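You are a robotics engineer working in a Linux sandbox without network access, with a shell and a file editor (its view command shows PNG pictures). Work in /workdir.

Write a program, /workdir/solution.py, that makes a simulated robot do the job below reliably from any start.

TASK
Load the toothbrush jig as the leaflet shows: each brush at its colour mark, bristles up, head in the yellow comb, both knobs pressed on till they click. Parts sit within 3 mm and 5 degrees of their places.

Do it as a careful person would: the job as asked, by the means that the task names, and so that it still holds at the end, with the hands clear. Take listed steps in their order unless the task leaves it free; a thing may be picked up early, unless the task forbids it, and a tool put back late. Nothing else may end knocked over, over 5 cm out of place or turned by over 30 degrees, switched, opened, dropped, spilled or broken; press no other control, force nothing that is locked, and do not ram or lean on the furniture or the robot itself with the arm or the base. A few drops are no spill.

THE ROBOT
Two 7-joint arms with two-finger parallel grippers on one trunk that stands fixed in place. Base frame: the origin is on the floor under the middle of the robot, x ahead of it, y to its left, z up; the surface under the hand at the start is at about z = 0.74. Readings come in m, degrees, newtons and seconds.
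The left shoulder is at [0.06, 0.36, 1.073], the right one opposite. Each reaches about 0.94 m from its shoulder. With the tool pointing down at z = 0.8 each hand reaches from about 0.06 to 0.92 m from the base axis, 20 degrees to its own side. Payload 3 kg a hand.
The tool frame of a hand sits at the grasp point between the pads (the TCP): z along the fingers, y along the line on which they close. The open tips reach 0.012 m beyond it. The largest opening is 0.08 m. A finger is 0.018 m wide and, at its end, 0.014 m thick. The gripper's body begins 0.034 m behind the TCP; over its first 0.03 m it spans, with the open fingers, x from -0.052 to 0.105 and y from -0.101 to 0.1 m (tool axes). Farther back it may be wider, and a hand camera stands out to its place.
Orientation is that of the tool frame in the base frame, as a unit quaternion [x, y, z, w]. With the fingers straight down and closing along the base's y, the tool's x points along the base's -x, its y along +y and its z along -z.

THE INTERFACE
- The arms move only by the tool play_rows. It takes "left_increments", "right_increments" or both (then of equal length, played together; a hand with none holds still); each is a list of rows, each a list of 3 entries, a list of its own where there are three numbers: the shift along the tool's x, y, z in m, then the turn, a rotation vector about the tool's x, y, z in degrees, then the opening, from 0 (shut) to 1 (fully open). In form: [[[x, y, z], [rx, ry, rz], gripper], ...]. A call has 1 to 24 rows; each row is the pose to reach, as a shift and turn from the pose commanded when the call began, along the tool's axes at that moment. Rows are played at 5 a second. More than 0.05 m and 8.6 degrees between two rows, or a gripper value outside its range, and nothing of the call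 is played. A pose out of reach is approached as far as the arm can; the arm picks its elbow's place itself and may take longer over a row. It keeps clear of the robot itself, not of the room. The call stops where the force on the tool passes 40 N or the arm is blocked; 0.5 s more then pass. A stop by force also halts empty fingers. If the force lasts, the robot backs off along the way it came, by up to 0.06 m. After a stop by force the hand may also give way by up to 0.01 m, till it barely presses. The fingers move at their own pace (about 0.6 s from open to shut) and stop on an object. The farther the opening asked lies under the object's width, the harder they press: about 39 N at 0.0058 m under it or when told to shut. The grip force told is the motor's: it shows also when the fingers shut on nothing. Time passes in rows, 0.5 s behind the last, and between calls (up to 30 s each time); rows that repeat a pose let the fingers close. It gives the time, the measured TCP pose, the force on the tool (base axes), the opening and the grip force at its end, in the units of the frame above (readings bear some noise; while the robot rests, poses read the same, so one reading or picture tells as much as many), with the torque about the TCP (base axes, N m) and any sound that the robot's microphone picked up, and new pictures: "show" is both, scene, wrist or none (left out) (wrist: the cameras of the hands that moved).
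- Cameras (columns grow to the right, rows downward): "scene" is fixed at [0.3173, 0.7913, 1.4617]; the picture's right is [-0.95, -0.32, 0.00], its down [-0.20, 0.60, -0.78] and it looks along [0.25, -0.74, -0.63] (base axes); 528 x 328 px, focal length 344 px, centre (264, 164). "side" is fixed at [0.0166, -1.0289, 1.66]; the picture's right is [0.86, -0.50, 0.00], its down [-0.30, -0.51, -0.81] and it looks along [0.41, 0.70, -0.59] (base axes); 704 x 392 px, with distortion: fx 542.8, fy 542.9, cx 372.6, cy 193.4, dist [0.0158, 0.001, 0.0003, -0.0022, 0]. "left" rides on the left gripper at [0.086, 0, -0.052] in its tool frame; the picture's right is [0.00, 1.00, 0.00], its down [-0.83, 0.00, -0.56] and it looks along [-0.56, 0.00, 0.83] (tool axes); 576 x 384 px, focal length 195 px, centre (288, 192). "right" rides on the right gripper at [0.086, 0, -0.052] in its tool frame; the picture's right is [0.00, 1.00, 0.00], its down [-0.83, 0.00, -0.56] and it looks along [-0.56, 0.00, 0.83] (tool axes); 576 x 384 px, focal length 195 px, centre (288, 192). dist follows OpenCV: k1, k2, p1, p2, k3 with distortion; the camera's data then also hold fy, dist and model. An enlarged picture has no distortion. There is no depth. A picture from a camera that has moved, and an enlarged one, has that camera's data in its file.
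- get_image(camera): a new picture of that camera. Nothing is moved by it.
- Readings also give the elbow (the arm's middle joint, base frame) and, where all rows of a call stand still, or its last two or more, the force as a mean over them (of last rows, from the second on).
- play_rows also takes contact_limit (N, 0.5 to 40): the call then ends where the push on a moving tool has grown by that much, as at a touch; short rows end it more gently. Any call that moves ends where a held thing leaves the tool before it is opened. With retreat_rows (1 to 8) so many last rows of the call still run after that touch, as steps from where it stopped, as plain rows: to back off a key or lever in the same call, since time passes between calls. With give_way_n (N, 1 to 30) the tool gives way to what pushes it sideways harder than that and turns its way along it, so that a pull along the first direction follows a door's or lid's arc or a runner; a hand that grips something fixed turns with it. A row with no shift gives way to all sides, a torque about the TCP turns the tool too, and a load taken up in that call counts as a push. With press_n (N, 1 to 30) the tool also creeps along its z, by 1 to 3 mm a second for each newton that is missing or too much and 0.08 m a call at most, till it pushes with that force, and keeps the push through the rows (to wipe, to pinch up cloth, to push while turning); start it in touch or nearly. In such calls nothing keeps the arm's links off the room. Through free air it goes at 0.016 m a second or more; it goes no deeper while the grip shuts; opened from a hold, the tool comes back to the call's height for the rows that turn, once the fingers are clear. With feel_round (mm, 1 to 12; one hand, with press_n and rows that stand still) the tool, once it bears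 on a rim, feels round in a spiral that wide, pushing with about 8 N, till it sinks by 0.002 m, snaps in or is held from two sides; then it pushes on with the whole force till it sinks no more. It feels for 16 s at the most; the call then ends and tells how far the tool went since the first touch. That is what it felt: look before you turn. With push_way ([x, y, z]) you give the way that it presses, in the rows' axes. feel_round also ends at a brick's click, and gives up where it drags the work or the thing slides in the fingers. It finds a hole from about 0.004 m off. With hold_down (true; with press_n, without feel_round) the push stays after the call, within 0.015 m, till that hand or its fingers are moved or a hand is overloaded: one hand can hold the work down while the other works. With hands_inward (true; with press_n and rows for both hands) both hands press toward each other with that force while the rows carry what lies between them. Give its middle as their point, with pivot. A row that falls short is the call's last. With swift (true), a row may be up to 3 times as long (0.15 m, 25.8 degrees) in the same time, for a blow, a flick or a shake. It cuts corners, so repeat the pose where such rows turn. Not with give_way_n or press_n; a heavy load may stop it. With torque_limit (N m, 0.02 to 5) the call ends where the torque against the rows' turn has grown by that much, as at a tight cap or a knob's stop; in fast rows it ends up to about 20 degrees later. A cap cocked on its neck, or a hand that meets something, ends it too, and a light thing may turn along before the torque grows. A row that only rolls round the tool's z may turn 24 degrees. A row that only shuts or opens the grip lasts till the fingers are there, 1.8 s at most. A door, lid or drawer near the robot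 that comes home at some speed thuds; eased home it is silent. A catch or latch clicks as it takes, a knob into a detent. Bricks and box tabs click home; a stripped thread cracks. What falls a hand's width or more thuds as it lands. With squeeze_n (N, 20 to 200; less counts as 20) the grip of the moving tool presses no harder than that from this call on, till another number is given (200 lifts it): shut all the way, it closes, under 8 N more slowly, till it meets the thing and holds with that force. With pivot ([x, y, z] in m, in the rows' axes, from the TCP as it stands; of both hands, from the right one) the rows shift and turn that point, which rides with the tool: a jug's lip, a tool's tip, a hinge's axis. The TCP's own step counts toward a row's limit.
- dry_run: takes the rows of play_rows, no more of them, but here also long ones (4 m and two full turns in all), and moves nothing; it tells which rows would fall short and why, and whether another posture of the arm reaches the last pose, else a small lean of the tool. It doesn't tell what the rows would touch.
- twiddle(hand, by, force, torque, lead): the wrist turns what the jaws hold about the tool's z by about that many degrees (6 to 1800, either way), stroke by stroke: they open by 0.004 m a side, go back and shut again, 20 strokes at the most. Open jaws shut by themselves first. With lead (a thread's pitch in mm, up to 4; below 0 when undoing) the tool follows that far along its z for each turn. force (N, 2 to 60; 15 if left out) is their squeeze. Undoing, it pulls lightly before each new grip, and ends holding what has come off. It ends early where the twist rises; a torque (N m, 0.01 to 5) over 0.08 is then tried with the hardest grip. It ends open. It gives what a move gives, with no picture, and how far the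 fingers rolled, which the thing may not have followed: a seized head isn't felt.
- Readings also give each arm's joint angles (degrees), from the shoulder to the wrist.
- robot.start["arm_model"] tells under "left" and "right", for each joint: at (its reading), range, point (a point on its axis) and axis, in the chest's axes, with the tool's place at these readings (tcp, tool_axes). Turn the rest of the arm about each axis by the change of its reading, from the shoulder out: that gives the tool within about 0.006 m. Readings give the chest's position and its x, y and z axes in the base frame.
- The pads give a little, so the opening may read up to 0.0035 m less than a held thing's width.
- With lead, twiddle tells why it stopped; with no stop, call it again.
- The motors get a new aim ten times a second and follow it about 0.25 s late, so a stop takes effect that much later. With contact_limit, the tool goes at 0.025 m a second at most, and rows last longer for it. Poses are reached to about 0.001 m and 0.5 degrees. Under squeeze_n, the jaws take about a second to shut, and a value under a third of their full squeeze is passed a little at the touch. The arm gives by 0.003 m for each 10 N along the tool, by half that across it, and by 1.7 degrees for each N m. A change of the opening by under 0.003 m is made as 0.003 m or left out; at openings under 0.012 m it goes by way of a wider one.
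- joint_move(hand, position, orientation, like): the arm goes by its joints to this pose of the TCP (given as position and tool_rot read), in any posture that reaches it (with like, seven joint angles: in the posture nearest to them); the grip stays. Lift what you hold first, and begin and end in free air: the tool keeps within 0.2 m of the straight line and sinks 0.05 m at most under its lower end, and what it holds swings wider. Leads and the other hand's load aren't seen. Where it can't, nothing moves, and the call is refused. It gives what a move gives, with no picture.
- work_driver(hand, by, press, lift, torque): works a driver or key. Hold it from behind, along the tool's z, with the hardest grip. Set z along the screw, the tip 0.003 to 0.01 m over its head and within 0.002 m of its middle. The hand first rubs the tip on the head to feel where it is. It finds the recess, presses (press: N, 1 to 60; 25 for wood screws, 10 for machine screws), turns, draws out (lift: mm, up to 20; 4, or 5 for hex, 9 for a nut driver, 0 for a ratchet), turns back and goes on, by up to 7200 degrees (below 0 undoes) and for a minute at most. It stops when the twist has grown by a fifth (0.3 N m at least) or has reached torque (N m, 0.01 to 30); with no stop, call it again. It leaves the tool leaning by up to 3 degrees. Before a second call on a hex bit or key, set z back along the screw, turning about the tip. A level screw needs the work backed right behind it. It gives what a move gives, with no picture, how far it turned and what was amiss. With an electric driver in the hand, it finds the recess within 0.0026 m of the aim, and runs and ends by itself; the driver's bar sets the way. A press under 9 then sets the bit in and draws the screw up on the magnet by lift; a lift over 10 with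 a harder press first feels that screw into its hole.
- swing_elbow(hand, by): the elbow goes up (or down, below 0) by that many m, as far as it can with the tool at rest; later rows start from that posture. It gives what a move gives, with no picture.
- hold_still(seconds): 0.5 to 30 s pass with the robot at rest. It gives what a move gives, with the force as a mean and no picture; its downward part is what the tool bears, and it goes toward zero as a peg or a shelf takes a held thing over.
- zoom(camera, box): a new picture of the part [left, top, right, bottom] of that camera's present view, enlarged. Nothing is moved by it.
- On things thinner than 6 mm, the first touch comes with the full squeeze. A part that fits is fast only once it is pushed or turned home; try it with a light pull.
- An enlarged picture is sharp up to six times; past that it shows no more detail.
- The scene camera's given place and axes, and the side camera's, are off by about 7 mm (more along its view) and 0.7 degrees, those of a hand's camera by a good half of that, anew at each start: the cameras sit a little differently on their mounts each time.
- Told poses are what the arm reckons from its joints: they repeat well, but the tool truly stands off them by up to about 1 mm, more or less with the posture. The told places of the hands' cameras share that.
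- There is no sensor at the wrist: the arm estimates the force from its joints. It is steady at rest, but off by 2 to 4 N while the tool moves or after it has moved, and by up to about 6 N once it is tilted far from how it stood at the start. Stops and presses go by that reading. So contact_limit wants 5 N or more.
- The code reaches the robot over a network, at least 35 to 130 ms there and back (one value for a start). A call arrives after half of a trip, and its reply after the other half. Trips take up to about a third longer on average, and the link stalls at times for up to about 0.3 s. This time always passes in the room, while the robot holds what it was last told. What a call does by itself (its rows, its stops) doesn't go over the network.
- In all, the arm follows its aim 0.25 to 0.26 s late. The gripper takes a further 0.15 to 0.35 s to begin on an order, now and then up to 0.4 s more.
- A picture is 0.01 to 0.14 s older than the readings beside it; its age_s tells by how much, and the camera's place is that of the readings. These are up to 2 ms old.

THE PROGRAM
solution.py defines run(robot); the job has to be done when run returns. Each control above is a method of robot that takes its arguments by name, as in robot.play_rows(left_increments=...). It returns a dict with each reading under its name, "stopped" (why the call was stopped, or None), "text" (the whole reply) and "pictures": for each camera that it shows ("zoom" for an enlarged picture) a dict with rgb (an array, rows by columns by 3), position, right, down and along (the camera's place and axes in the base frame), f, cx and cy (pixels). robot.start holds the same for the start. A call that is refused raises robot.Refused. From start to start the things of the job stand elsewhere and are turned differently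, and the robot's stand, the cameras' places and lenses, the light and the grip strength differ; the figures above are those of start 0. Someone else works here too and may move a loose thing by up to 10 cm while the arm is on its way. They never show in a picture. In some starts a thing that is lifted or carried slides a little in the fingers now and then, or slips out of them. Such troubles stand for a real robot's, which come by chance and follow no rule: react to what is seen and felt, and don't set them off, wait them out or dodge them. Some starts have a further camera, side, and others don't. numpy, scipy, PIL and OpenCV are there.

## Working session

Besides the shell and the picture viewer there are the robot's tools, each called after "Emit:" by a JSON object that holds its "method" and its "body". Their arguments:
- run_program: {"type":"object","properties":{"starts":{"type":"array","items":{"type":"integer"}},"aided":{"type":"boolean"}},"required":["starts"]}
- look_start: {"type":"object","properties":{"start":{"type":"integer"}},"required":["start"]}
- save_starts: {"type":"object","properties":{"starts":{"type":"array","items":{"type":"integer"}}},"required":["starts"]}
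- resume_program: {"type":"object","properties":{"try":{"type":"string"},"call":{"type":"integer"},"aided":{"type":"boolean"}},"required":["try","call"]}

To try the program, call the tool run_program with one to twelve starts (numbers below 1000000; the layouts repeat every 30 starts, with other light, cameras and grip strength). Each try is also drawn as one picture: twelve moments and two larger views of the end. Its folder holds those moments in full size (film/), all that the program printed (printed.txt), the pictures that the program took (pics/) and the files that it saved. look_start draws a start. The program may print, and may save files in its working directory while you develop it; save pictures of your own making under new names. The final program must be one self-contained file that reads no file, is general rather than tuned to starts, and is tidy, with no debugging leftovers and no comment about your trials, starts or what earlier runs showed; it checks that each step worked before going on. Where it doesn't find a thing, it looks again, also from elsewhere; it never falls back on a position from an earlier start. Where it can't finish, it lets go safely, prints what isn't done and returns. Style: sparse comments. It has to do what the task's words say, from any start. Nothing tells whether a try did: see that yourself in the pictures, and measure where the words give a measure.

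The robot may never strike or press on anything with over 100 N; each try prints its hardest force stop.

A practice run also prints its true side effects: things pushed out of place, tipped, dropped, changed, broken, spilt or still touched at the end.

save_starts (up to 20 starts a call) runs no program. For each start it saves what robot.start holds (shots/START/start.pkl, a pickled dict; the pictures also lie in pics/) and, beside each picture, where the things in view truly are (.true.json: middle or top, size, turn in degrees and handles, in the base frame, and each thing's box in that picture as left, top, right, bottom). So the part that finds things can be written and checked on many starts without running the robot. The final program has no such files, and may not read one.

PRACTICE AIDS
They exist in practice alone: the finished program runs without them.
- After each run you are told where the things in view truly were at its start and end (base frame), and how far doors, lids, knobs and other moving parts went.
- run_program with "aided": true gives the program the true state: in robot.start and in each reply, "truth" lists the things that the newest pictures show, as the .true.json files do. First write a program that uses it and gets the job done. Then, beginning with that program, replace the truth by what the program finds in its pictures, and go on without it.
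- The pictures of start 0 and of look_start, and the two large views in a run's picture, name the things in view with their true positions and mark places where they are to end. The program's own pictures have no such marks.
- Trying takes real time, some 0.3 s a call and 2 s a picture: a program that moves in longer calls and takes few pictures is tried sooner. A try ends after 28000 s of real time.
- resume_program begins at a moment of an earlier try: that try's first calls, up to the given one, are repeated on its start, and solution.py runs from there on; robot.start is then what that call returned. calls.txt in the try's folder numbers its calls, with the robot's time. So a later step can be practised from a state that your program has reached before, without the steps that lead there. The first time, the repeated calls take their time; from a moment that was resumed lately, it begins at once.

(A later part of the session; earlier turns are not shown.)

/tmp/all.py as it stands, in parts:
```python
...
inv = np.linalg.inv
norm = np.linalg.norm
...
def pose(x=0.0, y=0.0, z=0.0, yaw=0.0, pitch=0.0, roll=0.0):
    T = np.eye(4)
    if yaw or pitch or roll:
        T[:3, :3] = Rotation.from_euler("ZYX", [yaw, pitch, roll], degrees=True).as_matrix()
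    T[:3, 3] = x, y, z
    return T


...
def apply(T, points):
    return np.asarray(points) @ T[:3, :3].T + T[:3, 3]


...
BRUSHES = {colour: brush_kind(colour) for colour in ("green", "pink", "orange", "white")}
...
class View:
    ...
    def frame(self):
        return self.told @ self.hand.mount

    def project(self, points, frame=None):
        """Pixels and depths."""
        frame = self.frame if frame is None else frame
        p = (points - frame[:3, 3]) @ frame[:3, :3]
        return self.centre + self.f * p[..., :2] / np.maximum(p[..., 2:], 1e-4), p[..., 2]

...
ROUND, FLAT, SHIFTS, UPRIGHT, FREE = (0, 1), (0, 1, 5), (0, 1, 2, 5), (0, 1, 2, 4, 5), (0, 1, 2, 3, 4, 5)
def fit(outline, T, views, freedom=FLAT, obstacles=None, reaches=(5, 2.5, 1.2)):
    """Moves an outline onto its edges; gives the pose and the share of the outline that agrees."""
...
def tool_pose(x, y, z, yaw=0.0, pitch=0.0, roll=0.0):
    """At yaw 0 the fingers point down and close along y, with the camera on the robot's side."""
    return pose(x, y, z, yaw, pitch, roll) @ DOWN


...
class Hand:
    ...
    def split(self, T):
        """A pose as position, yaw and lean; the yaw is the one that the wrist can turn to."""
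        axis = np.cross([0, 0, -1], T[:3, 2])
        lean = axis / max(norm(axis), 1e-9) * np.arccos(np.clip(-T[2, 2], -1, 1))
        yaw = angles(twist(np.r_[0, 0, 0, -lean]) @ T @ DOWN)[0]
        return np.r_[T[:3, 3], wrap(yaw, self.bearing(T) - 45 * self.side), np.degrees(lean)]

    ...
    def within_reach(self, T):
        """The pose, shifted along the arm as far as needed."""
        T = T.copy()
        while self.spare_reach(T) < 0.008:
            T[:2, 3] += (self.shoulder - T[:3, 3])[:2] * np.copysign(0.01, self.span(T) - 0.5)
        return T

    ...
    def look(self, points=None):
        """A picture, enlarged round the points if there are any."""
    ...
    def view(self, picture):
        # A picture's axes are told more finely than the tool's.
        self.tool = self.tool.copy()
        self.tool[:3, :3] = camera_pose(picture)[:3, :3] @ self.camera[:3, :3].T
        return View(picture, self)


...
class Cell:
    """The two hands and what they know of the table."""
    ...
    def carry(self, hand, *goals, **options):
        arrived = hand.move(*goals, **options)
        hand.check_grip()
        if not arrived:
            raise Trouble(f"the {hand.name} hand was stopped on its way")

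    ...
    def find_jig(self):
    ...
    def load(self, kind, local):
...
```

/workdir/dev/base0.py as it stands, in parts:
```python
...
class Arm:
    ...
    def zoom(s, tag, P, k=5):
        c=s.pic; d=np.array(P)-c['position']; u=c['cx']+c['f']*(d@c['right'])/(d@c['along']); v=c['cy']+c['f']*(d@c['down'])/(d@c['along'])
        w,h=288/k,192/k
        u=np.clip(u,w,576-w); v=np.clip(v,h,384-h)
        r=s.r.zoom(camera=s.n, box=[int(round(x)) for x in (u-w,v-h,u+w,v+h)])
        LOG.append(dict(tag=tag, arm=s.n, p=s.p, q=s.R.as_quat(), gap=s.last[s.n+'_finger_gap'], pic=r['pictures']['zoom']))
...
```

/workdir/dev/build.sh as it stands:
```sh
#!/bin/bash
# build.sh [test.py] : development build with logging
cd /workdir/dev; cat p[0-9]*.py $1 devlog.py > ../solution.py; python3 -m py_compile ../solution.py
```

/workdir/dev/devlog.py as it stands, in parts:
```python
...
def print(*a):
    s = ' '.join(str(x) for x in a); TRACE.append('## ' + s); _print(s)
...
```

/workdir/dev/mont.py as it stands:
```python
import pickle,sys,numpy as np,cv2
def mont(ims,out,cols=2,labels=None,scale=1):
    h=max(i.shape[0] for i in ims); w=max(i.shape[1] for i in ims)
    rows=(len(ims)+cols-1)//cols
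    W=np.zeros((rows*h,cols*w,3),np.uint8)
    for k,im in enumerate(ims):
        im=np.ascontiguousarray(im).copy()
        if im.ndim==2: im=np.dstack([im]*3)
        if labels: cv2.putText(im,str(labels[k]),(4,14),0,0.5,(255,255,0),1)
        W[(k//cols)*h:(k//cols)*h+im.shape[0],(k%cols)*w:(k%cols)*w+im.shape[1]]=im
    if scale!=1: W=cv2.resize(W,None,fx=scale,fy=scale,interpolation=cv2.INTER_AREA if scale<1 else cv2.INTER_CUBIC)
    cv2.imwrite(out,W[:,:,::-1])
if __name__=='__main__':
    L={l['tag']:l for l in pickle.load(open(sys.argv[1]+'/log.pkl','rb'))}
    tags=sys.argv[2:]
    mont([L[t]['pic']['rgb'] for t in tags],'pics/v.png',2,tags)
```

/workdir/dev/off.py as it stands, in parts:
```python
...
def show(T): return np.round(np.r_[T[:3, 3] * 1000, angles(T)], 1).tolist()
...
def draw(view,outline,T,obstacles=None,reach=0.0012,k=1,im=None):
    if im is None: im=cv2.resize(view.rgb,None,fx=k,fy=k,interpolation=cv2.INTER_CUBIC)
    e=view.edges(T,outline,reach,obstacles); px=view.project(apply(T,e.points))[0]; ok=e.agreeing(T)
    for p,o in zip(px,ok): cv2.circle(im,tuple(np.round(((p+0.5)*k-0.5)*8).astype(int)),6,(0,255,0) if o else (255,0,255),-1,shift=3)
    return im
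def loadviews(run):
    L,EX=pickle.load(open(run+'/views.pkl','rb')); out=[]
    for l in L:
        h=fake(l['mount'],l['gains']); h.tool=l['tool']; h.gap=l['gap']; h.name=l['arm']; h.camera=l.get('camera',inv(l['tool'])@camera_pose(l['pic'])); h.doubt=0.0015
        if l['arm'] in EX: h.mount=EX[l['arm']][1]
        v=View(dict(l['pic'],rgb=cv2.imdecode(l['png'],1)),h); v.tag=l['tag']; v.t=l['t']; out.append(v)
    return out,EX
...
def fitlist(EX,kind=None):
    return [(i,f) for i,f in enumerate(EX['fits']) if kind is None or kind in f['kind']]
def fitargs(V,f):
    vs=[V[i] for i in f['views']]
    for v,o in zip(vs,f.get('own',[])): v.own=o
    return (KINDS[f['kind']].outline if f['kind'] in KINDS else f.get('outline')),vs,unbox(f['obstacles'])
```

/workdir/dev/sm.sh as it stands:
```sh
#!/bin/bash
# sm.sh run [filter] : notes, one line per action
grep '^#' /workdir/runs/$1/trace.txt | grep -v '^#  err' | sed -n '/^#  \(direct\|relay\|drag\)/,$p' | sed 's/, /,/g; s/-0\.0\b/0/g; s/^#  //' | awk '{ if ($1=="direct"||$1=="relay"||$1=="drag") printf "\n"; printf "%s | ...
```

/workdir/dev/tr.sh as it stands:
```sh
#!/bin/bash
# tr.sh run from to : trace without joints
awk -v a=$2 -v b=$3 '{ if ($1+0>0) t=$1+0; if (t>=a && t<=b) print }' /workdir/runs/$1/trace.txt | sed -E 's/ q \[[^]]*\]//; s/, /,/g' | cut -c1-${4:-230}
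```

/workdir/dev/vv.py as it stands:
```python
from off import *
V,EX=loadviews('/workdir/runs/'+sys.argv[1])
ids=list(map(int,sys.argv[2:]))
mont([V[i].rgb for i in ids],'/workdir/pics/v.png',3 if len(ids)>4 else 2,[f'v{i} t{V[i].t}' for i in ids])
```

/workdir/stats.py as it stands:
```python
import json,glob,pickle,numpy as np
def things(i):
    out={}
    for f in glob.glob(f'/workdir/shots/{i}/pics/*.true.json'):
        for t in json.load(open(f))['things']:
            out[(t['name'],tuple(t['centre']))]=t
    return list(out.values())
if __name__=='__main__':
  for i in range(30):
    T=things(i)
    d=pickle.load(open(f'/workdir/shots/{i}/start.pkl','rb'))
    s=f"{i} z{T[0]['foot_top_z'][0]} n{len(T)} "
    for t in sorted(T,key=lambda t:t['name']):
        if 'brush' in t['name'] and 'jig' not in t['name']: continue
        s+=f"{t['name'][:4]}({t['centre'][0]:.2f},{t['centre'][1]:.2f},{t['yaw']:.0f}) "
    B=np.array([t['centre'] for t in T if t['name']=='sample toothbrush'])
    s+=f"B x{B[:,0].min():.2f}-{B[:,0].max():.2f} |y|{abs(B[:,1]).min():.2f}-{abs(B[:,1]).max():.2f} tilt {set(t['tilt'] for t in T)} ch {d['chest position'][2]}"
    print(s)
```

View /workdir/pics/v.png

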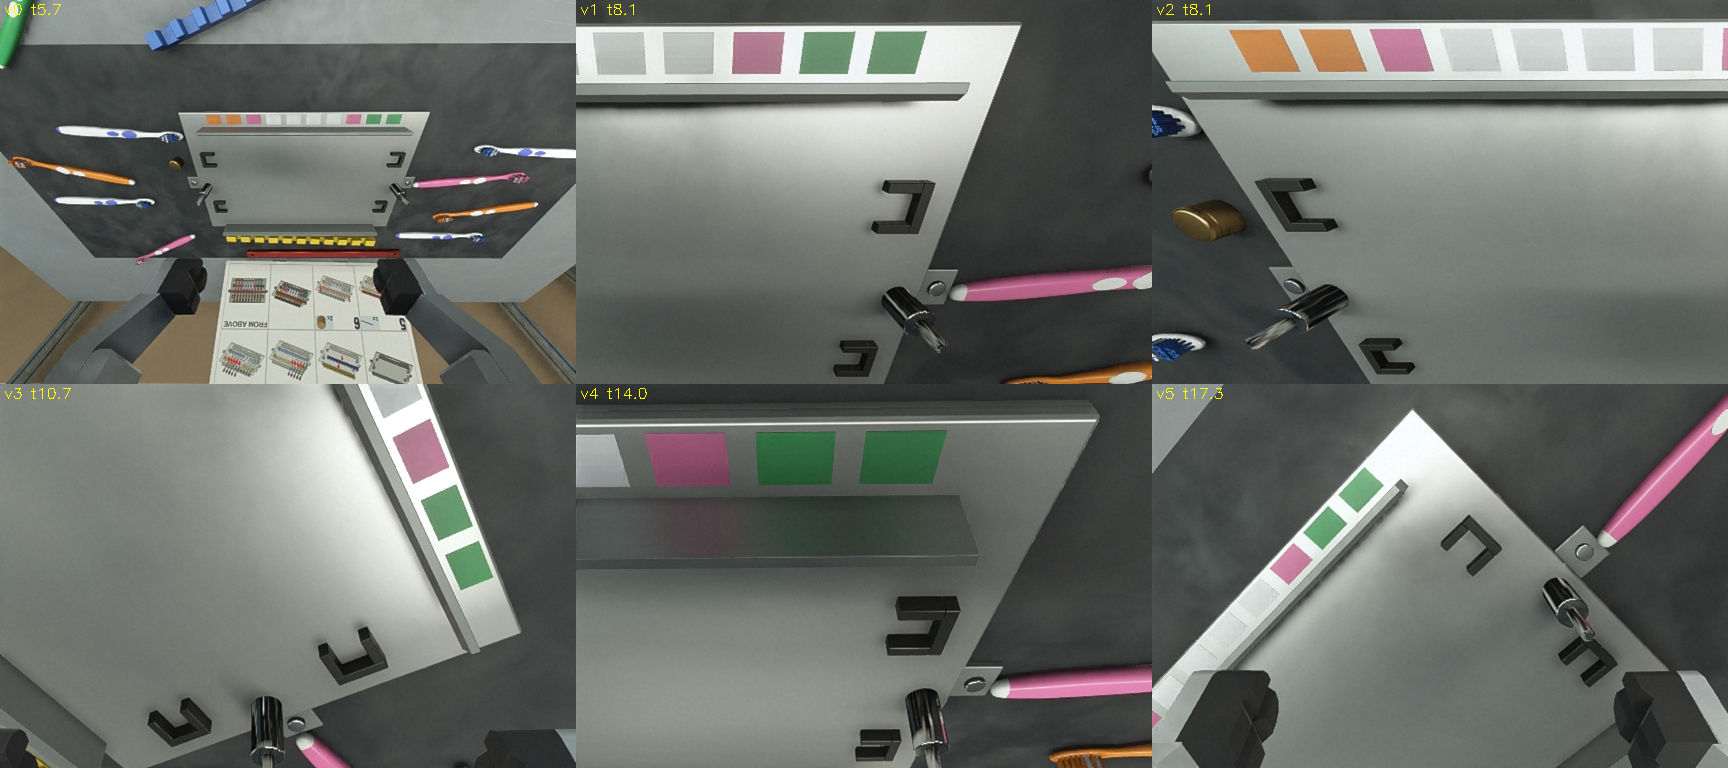

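```bash
cd /workdir/dev; python3 - <<'E'
from off import *
V,EX=loadviews('/workdir/runs/019_start3')
ims=[]
for i in (85,86,88):
    f=EX['fits'][i]; O,vs,ob=fitargs(V,f)
    im=draw(vs[0],O,f['S'],ob,k=3)
    px=vs[0].project(apply(f['S'],BRUSHES['white'].corners))[0]*3
    x=int(np.clip(px[:,0].mean()-250,0,im.shape[1]-500))
    ims.append(im[:,x:x+500]); print(show(f['S']))
cv2.imwrite('/workdir/pics/v.png',np.hstack(ims)[...,::-1])
E
./tr.sh 019_start3 205 226 140
```

```text
[625.1, 469.4, 740.9, -93.2, -0.0, 0.0]
[684.4, 232.2, 789.8, -0.5, -2.0, 0.0]
[685.8, 231.8, 767.3, -0.0, -2.6, 0.0]
205.7 l [625.0,486.4,809.3] [-93.2,-0.1,0.1] gap 44.9 grip 0.1 F [1.1,1.0,0.1] M [0.01,0.34,0.08] v38 
#  sight white brush 0.94 [625.09,469.36,740.94,-93.18,-0.0,0.0] [1.9,0.58,0.0,0.17,-0.0,0.0]
207.4 l [626.2,484.2,776.1] [-93.2,-0.1,0.1] gap 25.0 grip 0.1 F [1.9,-0.2,-2.1] M [0.04,0.27,-0.06] v39 
209.1 l [625.8,483.7,753.9] [-93.2,-0.1,0.1] gap 25.0 grip 0.0 F [0.0,-0.7,-1.5] M [0.13,0.05,0.05] v39 
210.3 l [625.8,483.8,754.0] [-93.2,-0.1,0.1] gap 11.5 grip 26.0 F [0.0,-0.7,-1.4] M [0.14,0.06,0.05] v39 
211.7 l [625.7,483.8,793.6] [-93.2,-0.1,0.1] gap 11.5 grip 25.6 F [1.6,-0.9,-3.7] M [0.21,0.25,-0.03] v39 
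215.5 l [669.2,231.9,802.1] [-0.5,-0.0,-0.1] gap 11.5 grip 26.3 F [1.7,0.2,-1.2] M [0.18,0.36,-0.15] v39 
#  gauge white brush 0.87 [0.67,0.41,0.73,-0.03,-1.91,0.0]
#  aim 0.86 [-0.29,0.14,0.0,0.17,-0.0,0.0]
216.8 l [668.7,231.4,793.2] [0.6,0.2,1.9] gap 11.5 grip 25.8 F [1.3,-0.2,-1.9] M [0.11,0.26,-0.04] v40 
218.2 l [669.6,231.4,782.1] [-0.0,-0.2,1.9] gap 11.5 grip 26.1 F [1.7,0.4,-0.9] M [0.11,0.32,-0.02] v40 stopped in row 2 (left hand): the fo
#  off [1.02,0.05,2.35,-0.15,-0.05,-0.19]
219.6 l [669.6,231.4,782.1] [-0.0,-0.2,1.9] gap 15.6 grip 0.2 F [1.2,0.3,-1.3] M [0.11,0.27,0.0] v40 
221.2 l [669.2,231.3,807.1] [-0.0,-0.2,1.9] gap 15.6 grip 0.0 F [1.3,0.5,-3.0] M [0.13,0.34,0.04] v40 
223.0 l [669.2,231.9,837.5] [-0.0,-0.2,1.9] gap 44.6 grip 0.0 F [0.2,-0.5,-1.7] M [0.14,0.25,-0.01] v40 
#  check white brush 0.91 [2.54,0.1,0.4,-0.12,-2.59,0.0]
## the white brush does not lie in its seat
```

View /workdir/pics/v.png

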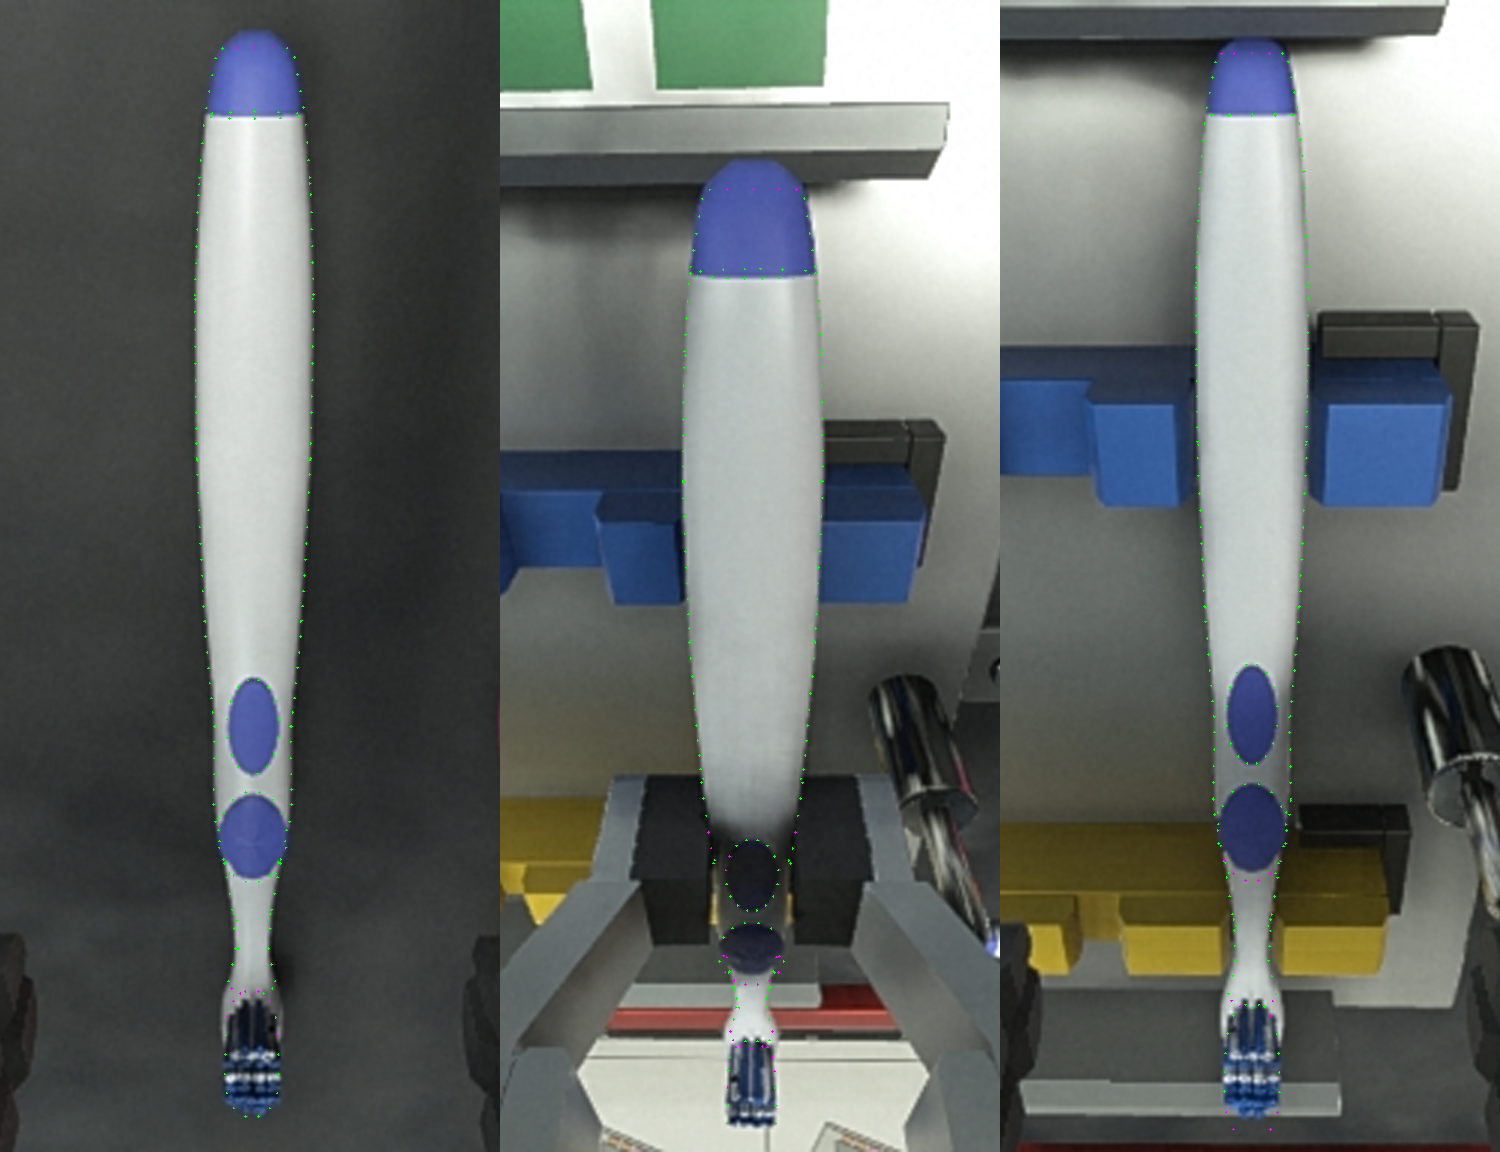

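```bash
cd /workdir/dev; python3 -c "
from stats import things
for t in things(3)[:16]: print({k:v for k,v in t.items() if k!='box'})" | cut -c1-200 | awk 'NR<5||NR>12'; cat bm.py; ./sm.sh 012_start0 | cut -c1-250 | grep -v "comb\|bar\|knob"
```

```text
{'name': 'handle comb', 'centre': [0.434, 0.065, 0.753], 'size': [0.312, 0.014, 0.026], 'yaw': 109.0, 'tilt': 0, 'foot_top_z': [0.74, 0.766]}
{'name': 'neck comb', 'centre': [0.815, 0.105, 0.753], 'size': [0.312, 0.014, 0.026], 'yaw': -92.0, 'tilt': 0, 'foot_top_z': [0.74, 0.766]}
{'name': 'sample toothbrush', 'centre': [0.357, 0.33, 0.749], 'size': [0.186, 0.014, 0.018], 'yaw': 91.0, 'tilt': 0, 'foot_top_z': [0.74, 0.758]}
{'name': 'sample toothbrush', 'centre': [0.45, -0.22, 0.749], 'size': [0.186, 0.014, 0.018], 'yaw': 129.0, 'tilt': 0, 'foot_top_z': [0.74, 0.758]}
{'name': 'keeper bar', 'centre': [0.879, 0.16, 0.745], 'size': [0.356, 0.018, 0.01], 'yaw': -89.0, 'tilt': 0, 'foot_top_z': [0.74, 0.75]}
{'name': 'push knob', 'centre': [0.428, 0.279, 0.749], 'size': [0.018, 0.018, 0.018], 'yaw': 134.0, 'tilt': 0, 'foot_top_z': [0.74, 0.758]}
{'name': 'push knob', 'centre': [0.644, -0.108, 0.749], 'size': [0.018, 0.018, 0.018], 'yaw': 114.0, 'tilt': 0, 'foot_top_z': [0.74, 0.758]}
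from off import *
V,EX=loadviews('/workdir/runs/012_start0'); F=EX['fits']
X=np.array([-94,-90,-82,-70,-50,-25,-5,12,27,42,55,64,76,87,92,94.])
W=np.array([2.2,4.5,5.8,6.5,7,6.6,6.1,6.2,4.7,3.4,3.2,5,6.2,5,3,1.]);TOP=np.array([6,8.3,9.6,10.4,11,11,11,11,9.3,7.2,6.2,5.5,5.3,5.2,4.8,4.]);BOT=np.array([2.5,.8,0,0,0,0,0,0,0,0,0,0,0,0,0.5,1.5])
P0=np.r_[W,TOP,BOT,[-8.5,9.5,4,10.6],[16,11,5.6,10.],[78,12.5,5.3,17.5],[-94,94,-89]]
n=len(X); a=np.radians(np.arange(15,360,30))
def model(P):
    w,t,b=P[:n],P[n:2*n],P[2*n:3*n]; q=P[3*n:]; x=X.copy(); x[0]=q[12]; x[-1]=q[13]; x[1]=q[14]
    R=[np.column_stack([np.full(12,x[i]),1.035*w[i]*np.cos(a),(t[i]+b[i])/2+(t[i]-b[i])/2*1.035*np.sin(a)])*MM for i in range(n)]
    body=[np.vstack(p) for p in zip(R,R[1:])]
    pads=[disc(q[0],0,q[3],q[1],q[2]),disc(q[4],0,q[7],q[5],q[6])]
    br=np.vstack([disc(q[8],0,z,q[9],q[10],12) for z in (5,q[11])])
    return body,pads,br
def outl(c,P):
    body,pads,br=model(P)
    return [('light',body[1:11]),('blue',pads),('blue',[body[0]]),('blue',[br])] if c=='white' else [(c,body[1:]+[br]),('not '+c,pads)]
obs=[]
B=[(i,f) for i,f in enumerate(F) if 'brush' in f['kind'] and f['views'][-1]>22]
placed=[]
for k in range(0,len(B),3):
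    (i0,s),(i1,g),(i2,c)=B[k:k+3]; col=s['kind'].split()[0]
    flat=lambda S,z: pose(S[0,3],S[1,3],z,angles(S)[0])
    obs.append([col,V[s['views'][0]],s['S'],None]); 
    T=g['T']; obs.append([col,V[g['views'][0]],T,None])
    J=EX[V[c['views'][0]].hand.name][0]
    placed.append((col,flat(c['S'],J[2,3]+0.016)))
    for col2,T2 in placed[-4:]:
        if col2!='white' or T2 is placed[-1][1]: obs.append([col2,V[c['views'][0]],T2,Boxes([(J,WALLS+POSTS)]+[(t,BRUSHES['green'].solid) for _,t in placed if t is not T2]+[(J@pose(x*MM,yaw=90),[block((-156,156),(-7,7),(0,22))]) for x in COMB_X.values()]) if T2 is not placed[-1][1] else None])
for i,f in enumerate(F):
    if 'brush' in f['kind'] and f['views'][-1]<=22 and f['a']>0.45:
        for j in f['views']: obs.append([f['kind'].split()[0],V[j],f['S'],None])
def sd(v,T,pieces,q):
    best=np.full(len(q),1e3); cam=inv(T)@v.frame
    for pc in pieces:
        px,d=v.project(pc,cam)
        if d.min()<0.012: continue
        h=px[cv2.convexHull(px.astype(np.float32),returnPoints=False)[:,0]]; e=np.roll(h,-1,0)-h; nn=e[:,::-1]*[1,-1]/(norm(e,axis=1)[:,None]+1e-9)
        best=np.minimum(best,(q@nn.T-(h*nn).sum(1)).max(1))
    return best
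P=P0.copy()
for it in range(3):
    data=[]
    for o in obs:
        col,v,T,ob=o; O=outl(col,P)
        o[2],ag=fit(O,T,[v],FLAT,ob,(3,1.5) if it==0 else (1.5,))
        for k,part in enumerate(O):
            e=v.edges(o[2],[part],1.5*MM,ob); px=v.project(apply(o[2],e.points))[0]; q=px+e.normals*(e.place-(px*e.normals).sum(1))[:,None]
            g=e.strength>0.5
            if g.sum()>2: data.append((v,o[2],col,k,q[g],e.pixel[g]))
    def res(P):
        Os={c:outl(c,P) for c in BRUSHES}; r=[]
        for v,T,col,k,q,pix in data:
            m=sd(v,T,Os[col][k][1],q)*pix/np.hypot(0.25*MM,0.4*pix); r.append(np.sign(m)*np.sqrt(np.log1p(m*m)))
        return np.concatenate(r+[(P-P0)*1.5,[(P[-3]+P[-2])*10]])
    r=least_squares(res,P,x_scale=1,diff_step=None,jac=lambda P:np.column_stack([(res(P+0.05*e)-r0)/0.05 for r0 in [res(P)] for e in np.eye(len(P))]),max_nfev=4); P=r.x
    print(it,r.cost/len(r.fun))
np.set_printoptions(precision=1); print(X);print(P[:n]);print(P[n:2*n]);print(P[2*n:3*n]);print(P[3*n:]); np.save('bm.npy',P)
for k in range(0,len(B),3):
    for i,f in B[k+1:k+3]:
        col=f['kind'].split()[0]; S,ag=fit(outl(col,P),f['T'],[V[f['views'][0]]],UPRIGHT,None,(7,3,1.5,1)); print(col,round(ag,2),show(inv(f['T'])@S)[:5],end=' | ')
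    print()
direct green left -15 0 0 0.02 | S 0.88 [-0.2,-0.2,0.0,0.2,0] | gauge 0.87 [1.5,-1.5,2.4,-0.4,-0.5] | aim 0.84 [-0.2,-0.4,0.0,0.1,0] | off [0.6,0.2,4.4,0.1,-0.2] | check 0.89 [1.1,0.3,1.1,0.1,-0.7] | 
direct green right -8 0 0 0.02 | S 0.89 [0.1,0.9,0.0,-0.9,0] | gauge 0.83 [1.9,-0.1,0.8,-0.2,-0.4] | aim 0.71 [-0.2,-0.5,0.0,-0.0,0] | off [1.4,0.5,2.1,0.1,-0.1,-0.1] | check 0.86 [0.3,1.2,1.3,0.4,-0.8] | 
direct pink left -8 0 0 0.02 | S 0.73 [-0.7,-0.1,0.0,-0.8,0] | gauge 0.9 [2.2,-1.2,2.6,-0.0,-0.8] | aim 0.83 [-0.5,0.2,0.0,0.0,0] | off [0.4,0.3,5.1,-0.2,0.1,-0.2] | check 0.9 [1.4,0.2,1.2,-0.1,-0.7] | 
direct white left -8 0 0 0.02 | S 0.92 [-1.0,-0.2,0.0,-0.0,0] | gauge 0.71 [0.8,-1.1,1.4,-0.0,-0.3] | aim 0.81 [-0.4,0.6,0.0,0.0,0] | off [0.4,-0.2,1.0,-0.1,-0.0,-0.3] | check 0.71 [1.5,-0.3,3.3,-0.2,0.2] | 
direct white left -8 -16 0 0.02 | S 0.89 [-1.5,-0.0,0.0,0.3,0] | gauge 0.73 [-1.0,-1.1,0.1,0.2,2.0] | aim 0.87 [-0.1,-0.0,0.0,-0.0,0] | off [-0.1,-0.2,1.0,0.0,-0.3] | check 0.71 [-0.9,0.4,-2.7,0.2,2.9] | 
direct white right -8 0 0 0.02 | S 0.91 [0.3,-2.3,0.0,-0.8,0] | gauge 0.8 [0.5,-0.6,-0.0,0.4,2.1] | aim 0.83 [-0.0,-0.0,0.0,0,0] | off [0.9,-0.0,1.5,-0.2,-0.0,-0.4] | check 0.91 [1.8,0.4,-0.3,0.1,-2.1] | 
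direct white right -8 0 0 0.01 | S 0.87 [-0.4,0.4,0.0,-0.1,0] | gauge 0.73 [-0.0,0.5,0.0,0.0,0.1] | aim 0.77 [0.7,0.2,0.0,-0.1,0] | off [0.6,0.0,0.7,0.0,-0.2,-0.1] | check 0.7 [1.0,0.0,2.1,0.0,0.8] | 
direct pink right -8 0 0 0.02 | S 0.78 [-1.2,-1.3,0.0,-0.8,0] | gauge 0.81 [-1.0,-0.3,1.8,0.3,-0.7] | aim 0.75 [0.1,0.0,0.0,-0.0,0] | off [0.6,0.1,2.0,-0.0,0.4,0.1] | check 0.83 [1.5,0.2,1.2,-0.0,1.8] | 
direct orange left -8 -8 0 0.02 | S 0.85 [0.1,0.9,0.0,0.0,0] | gauge 0.86 [1.2,-0.8,0.7,0.2,1.4] | aim 0.8 [0.2,0.5,0.0,0.1,0] | off [1.8,-0.0,3.5,0.3,-0.2,-0.1] | check 0.81 [0.5,0.1,0.2,0.1,0.6] | 
direct orange right -15 0 0 0.02 | S 0.72 [0.4,-1.0,0.0,0.7,0] | gauge 0.8 [-1.3,-0.3,1.6,0.0,-0.2] | aim 0.8 [-0.3,0.0,0.0,0.0,0] | off [0.8,0.2,1.8,0.2,-0.0,-0.2] | check 0.81 [1.2,-0.0,2.5,0.0,-0.0] | 
```

```bash
cd /workdir; ls start0/pics shots/3 shots/3/pics; cat start0/pics/000_left.json | head -c 600; python3 - <<'E'
import json,glob
for f in glob.glob('/workdir/shots/3/pics/*left*.true.json'):
    d=json.load(open(f)); print(type(d), d.keys() if isinstance(d,dict) else set(t['name'] for t in d))
    if isinstance(d,dict):
        for k,v in d.items(): print(k, str(v)[:300])
E
```

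```text
shots/3:
pics
start.pkl

shots/3/pics:
000_left.json
000_left.png
000_left.true.json
000_right.json
000_right.png
000_right.true.json
000_scene.json
000_scene.png
000_scene.true.json
000_side.json
000_side.png
000_side.true.json

start0/pics:
000_left.json
000_left.png
000_right.json
000_right.png
000_scene.json
000_scene.png
000_side.json
000_side.png
{"position": [0.4454, 0.1531, 1.1066], "right": [-0.0018, 1.0, -0.0011], "down": [0.8271, 0.0021, 0.562], "along": [0.562, 0.0001, -0.8271], "f": 195.1, "cx": 288.0, "cy": 192.0, "age_s": 0.085}<class 'dict'> dict_keys(['time_s', 'things'])
time_s 0.0
things [{'name': 'handle comb', 'centre': [0.434, 0.065, 0.753], 'size': [0.312, 0.014, 0.026], 'yaw': 109.0, 'tilt': 0, 'foot_top_z': [0.74, 0.766], 'box': [116, 48, 290, 130]}, {'name': 'neck comb', 'centre': [0.815, 0.105, 0.753], 'size': [0.312, 0.014, 0.026], 'yaw': -92.0, 'tilt': 0, 'foot_top_z': [0.
```

View /workdir/start0/pics/000_left.png

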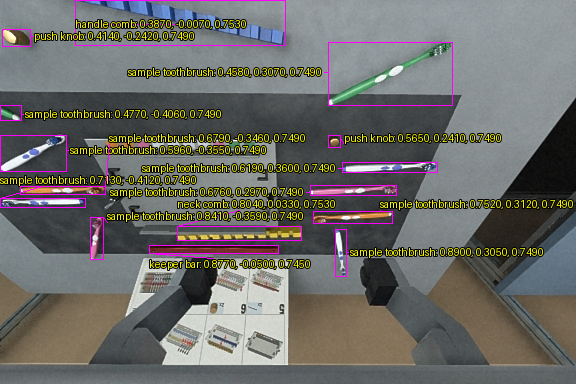

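```bash
cd /workdir/dev; ls ../pics | head -50; for r in 003_start1 004_start0 005_start0; do ls ../runs/$r/pics | tr '\n' ' '; echo; done; cat > t1.py <<'E'


def run(robot):
    c = Cell(robot); c.find_jig()
    h = c.hands[0]
    c.carry(h, h.within_reach(tool_pose(0.80, c.jig[1, 3] + 0.14, 0.90, 0, -25)))
    h.look()
    for box in ([192, 128, 384, 256], [192, 64, 384, 192], [192, 0, 384, 128], [240, 120, 336, 184], [240, 170, 336, 234]):
        h.view(robot.zoom(camera="left", box=box)["pictures"]["zoom"])
    print([k for k in h.reply])
E
./build.sh t1.py
```

```text
leaf.png
m0.png
m1.png
v.png
v2.png
000_left.json 000_left.png 000_right.json 000_right.png 000_scene.json 000_scene.png 000_side.json 000_side.png 
000_left.json 000_left.png 000_right.json 000_right.png 000_scene.json 000_scene.png 000_side.json 000_side.png 001_zoom.json 001_zoom.png 002_zoom.json 002_zoom.png 003_zoom.json 003_zoom.png 004_zoom.json 004_zoom.png 005_zoom.json 005_zoom.png 006_zoom.json 006_zoom.png 
000_left.json 000_left.png 000_right.json 000_right.png 000_scene.json 000_scene.png 000_side.json 000_side.png 001_left.json 001_left.png 002_zoom.json 002_zoom.png 003_zoom.json 003_zoom.png 004_zoom.json 004_zoom.png 005_zoom.json 005_zoom.png 006_left.json 006_left.png 
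```

Emit:
{"method": "run_program", "body": {"starts": [4]}}

```text
start 4: the program ran to its end; ended at 10 s after 10 calls; force stops 0; side effects: none; picture: runs/020_start4/film.png
truly, at the start (base frame, m): handle comb middle [0.447, 0.136, 0.753], turned -48.0 degrees; neck comb middle [0.836, 0.13, 0.753], turned -89.0 degrees; sample toothbrush middle [0.549, 0.368, 0.749], turned 81.0 degrees; sample toothbrush middle [0.338, -0.142, 0.749], turned 16.0 degrees; sample toothbrush middle [0.693, 0.517, 0.749], turned 88.0 degrees; sample toothbrush middle [0.517, -0.18, 0.749], turned 96.0 degrees; sample toothbrush middle [0.822, 0.446, 0.749], turned -82.0 degrees; sample toothbrush middle [0.743, -0.169, 0.749], turned 90.0 degrees; sample toothbrush middle [0.618, 0.446, 0.749], turned 97.0 degrees; sample toothbrush middle [0.842, -0.172, 0.749], turned -84.0 degrees; sample toothbrush middle [0.597, -0.183, 0.749], turned -71.0 degrees; sample toothbrush middle [0.752, 0.512, 0.749], turned -87.0 degrees; keeper bar middle [0.885, 0.148, 0.745], turned -86.0 degrees; push knob middle [0.494, 0.335, 0.749], turned 47.0 degrees; push knob middle [0.413, -0.079, 0.749], turned 117.0 degrees
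truly, at the end (base frame, m): handle comb middle [0.447, 0.136, 0.753], turned -48.0 degrees; neck comb middle [0.836, 0.13, 0.753], turned -89.0 degrees; sample toothbrush middle [0.549, 0.368, 0.749], turned 81.0 degrees; sample toothbrush middle [0.338, -0.142, 0.749], turned 16.0 degrees; sample toothbrush middle [0.693, 0.517, 0.749], turned 88.0 degrees; sample toothbrush middle [0.517, -0.18, 0.749], turned 96.0 degrees; sample toothbrush middle [0.822, 0.446, 0.749], turned -82.0 degrees; sample toothbrush middle [0.743, -0.169, 0.749], turned 90.0 degrees; sample toothbrush middle [0.618, 0.446, 0.749], turned 97.0 degrees; sample toothbrush middle [0.842, -0.172, 0.749], turned -84.0 degrees; sample toothbrush middle [0.597, -0.183, 0.749], turned -71.0 degrees; sample toothbrush middle [0.752, 0.512, 0.749], turned -87.0 degrees; keeper bar middle [0.885, 0.148, 0.745], turned -86.0 degrees; push knob middle [0.494, 0.335, 0.749], turned 47.0 degrees; push knob middle [0.413, -0.079, 0.749], turned 117.0 degrees; toothbrush jig leaflet middle [1.019, 0.15, 0.873], turned -90.0 degrees
['stopped', 'text', 'time_s', 'left_position', 'left_tool_rot', 'left_force', 'left_moment', 'left_finger_gap', 'left_grip_force', 'left_joint angles', 'left_elbow', 'right_position', 'right_tool_rot', 'right_force', 'right_moment', 'right_finger_gap', 'right_grip_force', 'right_joint angles', 'right_elbow', "left joints allow a turn about the tool's z of", 'chest position', 'chest axes', 'pictures']
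real 9 cpu 1
```

```bash
cd /workdir/dev; python3 vv.py 020_start4 1 2 3 4 5 6
```

```text
(no output)
```

View /workdir/pics/v.png

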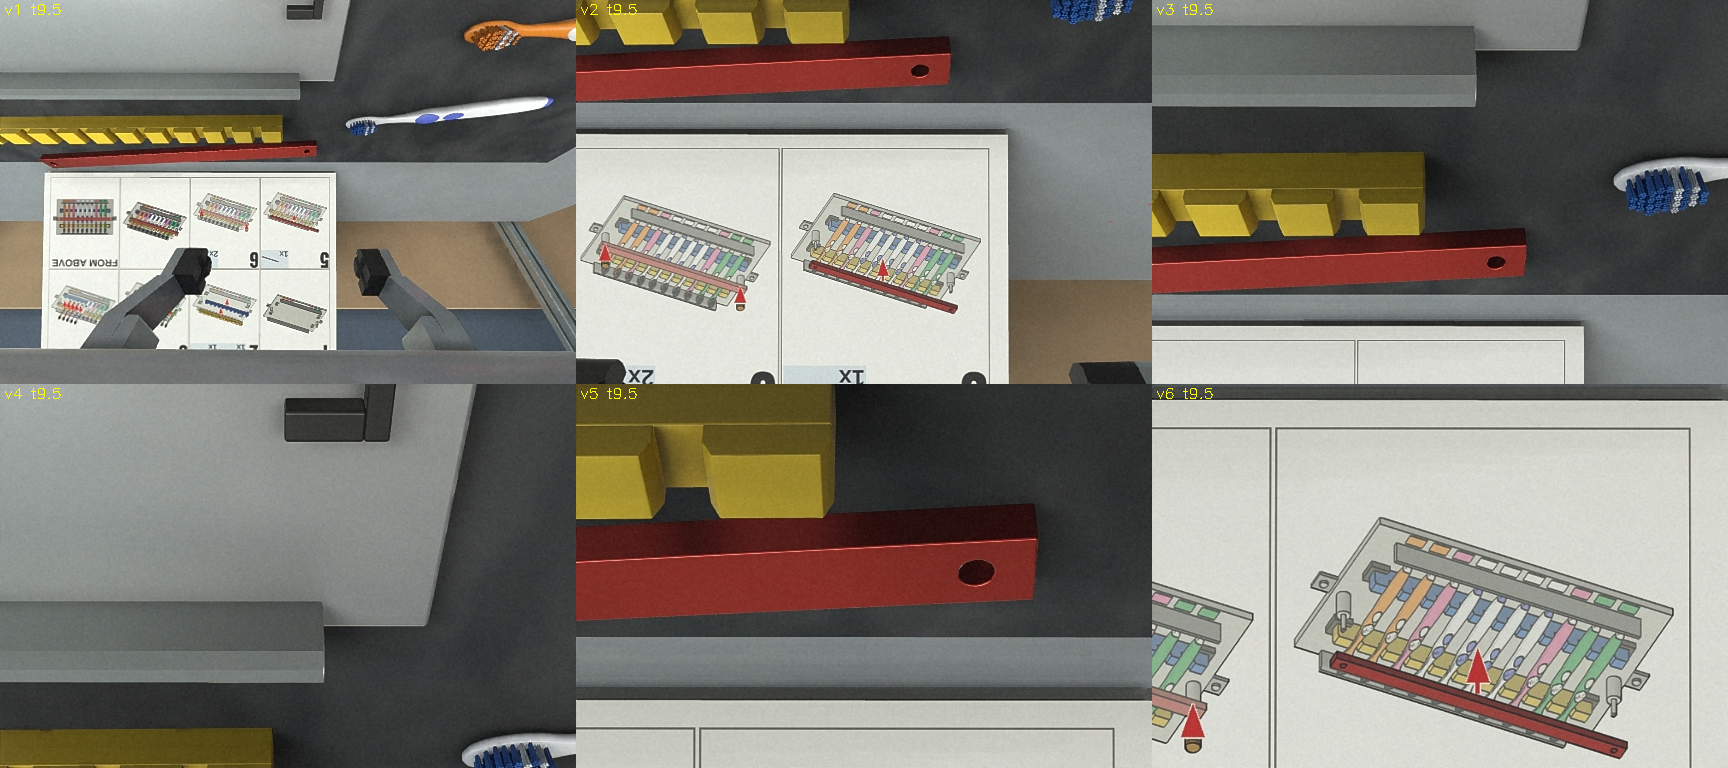

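```bash
cd /workdir/dev; cat > t1.py <<'E'


def run(robot):
    c = Cell(robot); c.find_jig()
    h = c.hands[0]
    c.carry(h, h.within_reach(tool_pose(0.80, c.jig[1, 3] - 0.1, 0.90, 0, -25)))
    h.look()
    h.look(np.array([[0.93, c.jig[1, 3] - 0.2, 0.76], [0.97, c.jig[1, 3] - 0.11, 0.84]]))
E
./build.sh t1.py
```

```text
(no output)
```

Emit:
{"method": "run_program", "body": {"starts": [4]}}

```text
start 4: the program ran to its end; ended at 9 s after 6 calls; force stops 0; side effects: none; picture: runs/021_start4/film.png
truly, at the start (base frame, m): handle comb middle [0.447, 0.136, 0.753], turned -48.0 degrees; neck comb middle [0.836, 0.13, 0.753], turned -89.0 degrees; sample toothbrush middle [0.549, 0.368, 0.749], turned 81.0 degrees; sample toothbrush middle [0.338, -0.142, 0.749], turned 16.0 degrees; sample toothbrush middle [0.693, 0.517, 0.749], turned 88.0 degrees; sample toothbrush middle [0.517, -0.18, 0.749], turned 96.0 degrees; sample toothbrush middle [0.822, 0.446, 0.749], turned -82.0 degrees; sample toothbrush middle [0.743, -0.169, 0.749], turned 90.0 degrees; sample toothbrush middle [0.618, 0.446, 0.749], turned 97.0 degrees; sample toothbrush middle [0.842, -0.172, 0.749], turned -84.0 degrees; sample toothbrush middle [0.597, -0.183, 0.749], turned -71.0 degrees; sample toothbrush middle [0.752, 0.512, 0.749], turned -87.0 degrees; keeper bar middle [0.885, 0.148, 0.745], turned -86.0 degrees; push knob middle [0.494, 0.335, 0.749], turned 47.0 degrees; push knob middle [0.413, -0.079, 0.749], turned 117.0 degrees
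truly, at the end (base frame, m): handle comb middle [0.447, 0.136, 0.753], turned -48.0 degrees; neck comb middle [0.836, 0.13, 0.753], turned -89.0 degrees; sample toothbrush middle [0.549, 0.368, 0.749], turned 81.0 degrees; sample toothbrush middle [0.338, -0.142, 0.749], turned 16.0 degrees; sample toothbrush middle [0.693, 0.517, 0.749], turned 88.0 degrees; sample toothbrush middle [0.517, -0.18, 0.749], turned 96.0 degrees; sample toothbrush middle [0.822, 0.446, 0.749], turned -82.0 degrees; sample toothbrush middle [0.743, -0.169, 0.749], turned 90.0 degrees; sample toothbrush middle [0.618, 0.446, 0.749], turned 97.0 degrees; sample toothbrush middle [0.842, -0.172, 0.749], turned -84.0 degrees; sample toothbrush middle [0.597, -0.183, 0.749], turned -71.0 degrees; sample toothbrush middle [0.752, 0.512, 0.749], turned -87.0 degrees; keeper bar middle [0.885, 0.148, 0.745], turned -86.0 degrees; push knob middle [0.494, 0.335, 0.749], turned 47.0 degrees; push knob middle [0.413, -0.079, 0.749], turned 117.0 degrees; toothbrush jig leaflet middle [1.019, 0.15, 0.873], turned -90.0 degrees
real 8 cpu 1
```

```bash
cd /workdir/dev; python3 - <<'E'
from off import *
V,EX=loadviews('/workdir/runs/021_start4')
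cv2.imwrite('/workdir/pics/v.png',cv2.resize(V[-1].rgb,None,fx=2.2,fy=2.2,interpolation=cv2.INTER_CUBIC)[...,::-1])
E
```

```text
(no output)
```

View /workdir/pics/v.png

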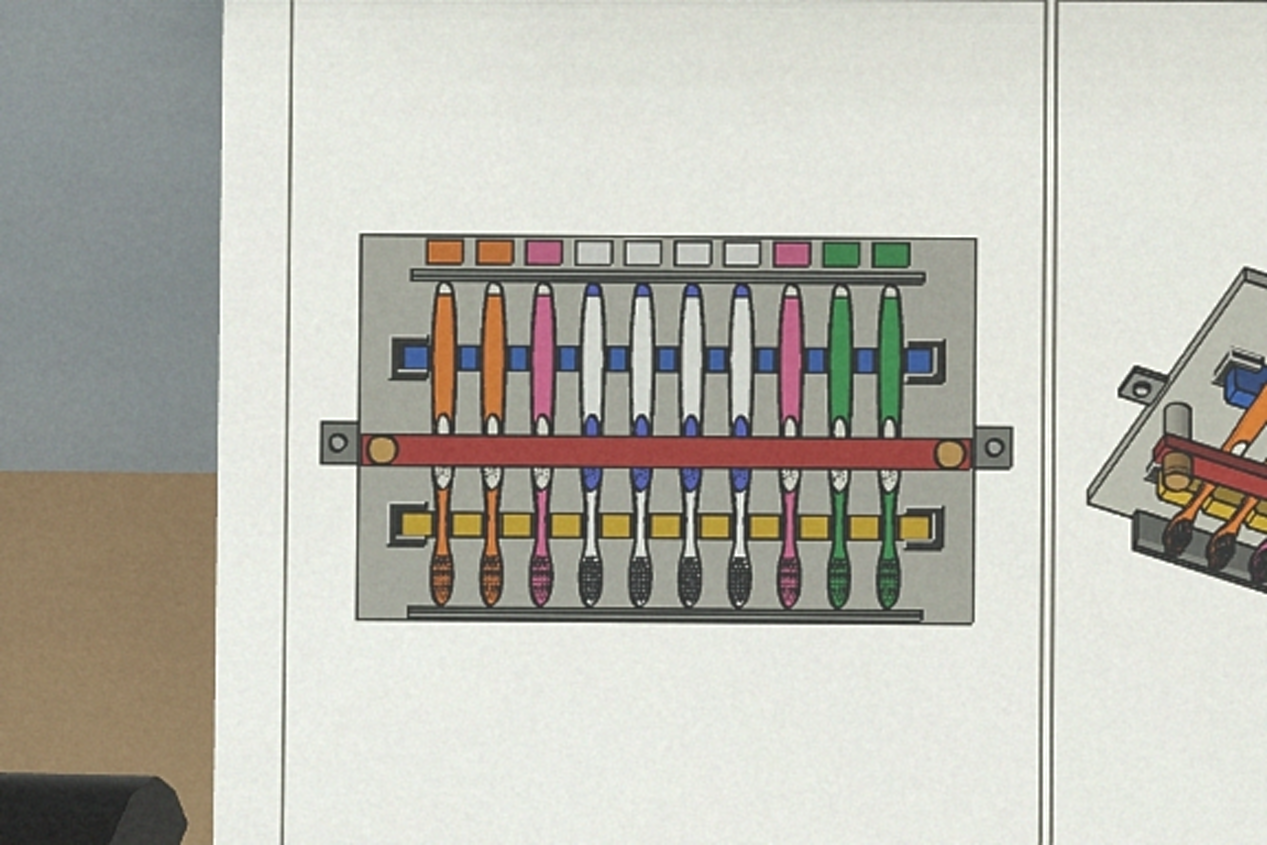

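```bash
cd /workdir/dev; cat > sb.py <<'E'
from off import *
out={}
for run in sys.argv[1:]:
    V,EX=loadviews('/workdir/runs/'+run); st=int(run.split('start')[1])%30
    T=[t for t in things(st) if 'brush' in t['name']]
    for i,f in fitlist(EX,'brush'):
        if tuple(f['reaches'])==(10,5,2.5,1.2):
            O,vs,ob=fitargs(V,f); S,a=fit(O,f['T'],vs,FLAT,ob,f['reaches'])
            t=min(T,key=lambda t:norm(S[:2,3]-t['centre'][:2])); d=S[:2,:2].T@(S[:2,3]-t['centre'][:2])*1000
            if norm(d)<6:
                side='cap' if apply(inv(S),vs[0].frame[:3,3])[0]<0 else 'head'
                out.setdefault((f['kind'][:5]=='white',side),[]).append(round(d[0],1))
for k,v in out.items(): print(k,np.mean(v).round(2),np.std(v).round(2),[float(x) for x in v])
E
python3 sb.py 012_start0 014_start2 019_start3
```

```text
(False, 'head') -0.15 0.15 [0.0, -0.1, -0.4, -0.1]
(True, 'head') -0.14 0.36 [-0.4, -0.3, -0.2, -0.5, -0.6, 0.3, 0.3, 0.3]
(True, 'cap') 1.1 0.37 [1.5, 1.2, 0.6]
(False, 'cap') 2.12 0.63 [1.4, 3.2, 1.8, 2.4, 1.8]
```

```bash
cd /workdir/dev; python3 - <<'E'
from off import *
ims=[]
for run in ('012_start0','014_start2'):
    V,EX=loadviews('/workdir/runs/'+run); st=int(run.split('start')[1])%30
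    T=[t for t in things(st) if 'brush' in t['name']]
    for i,f in fitlist(EX,'brush'):
        if tuple(f['reaches'])==(10,5,2.5,1.2):
            O,vs,ob=fitargs(V,f); S,a=fit(O,f['T'],vs,FLAT,ob,f['reaches'])
            t=min(T,key=lambda t:norm(S[:2,3]-t['centre'][:2])); d=S[:2,:2].T@(S[:2,3]-t['centre'][:2])
            side='cap' if apply(inv(S),vs[0].frame[:3,3])[0]<0 else 'head'
            if norm(d)<0.006 and (side=='cap' or len(ims)<3):
                im=draw(vs[0],O,S@pose(-d[0]),ob,k=3)
                px=vs[0].project(apply(S,BRUSHES['white'].corners))[0]*3
                x=int(np.clip(px[:,0].mean()-100,0,im.shape[1]-200))
                ims.append(im[:,x:x+200]); print(run,i,f['kind'],side,d*1000,vs[0].f)
cv2.imwrite('/workdir/pics/v.png',np.hstack(ims[:9])[...,::-1])
E
```

```text
012_start0 65 green brush head [0.028 0.885] 270.1
012_start0 69 green brush head [-0.144  0.216] 260.1
012_start0 73 pink brush head [-0.376  0.664] 289.2
012_start0 85 white brush cap [ 1.474 -0.661] 290.3
012_start0 93 pink brush cap [ 1.416 -0.784] 297.3
012_start0 97 orange brush cap [ 3.159 -0.378] 324.3
012_start0 101 orange brush cap [ 1.845 -0.648] 313.0
014_start2 65 green brush cap [2.412 0.232] 327.6
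014_start2 69 green brush cap [ 1.764 -0.245] 287.0
014_start2 85 white brush cap [ 1.169 -0.673] 290.3
```

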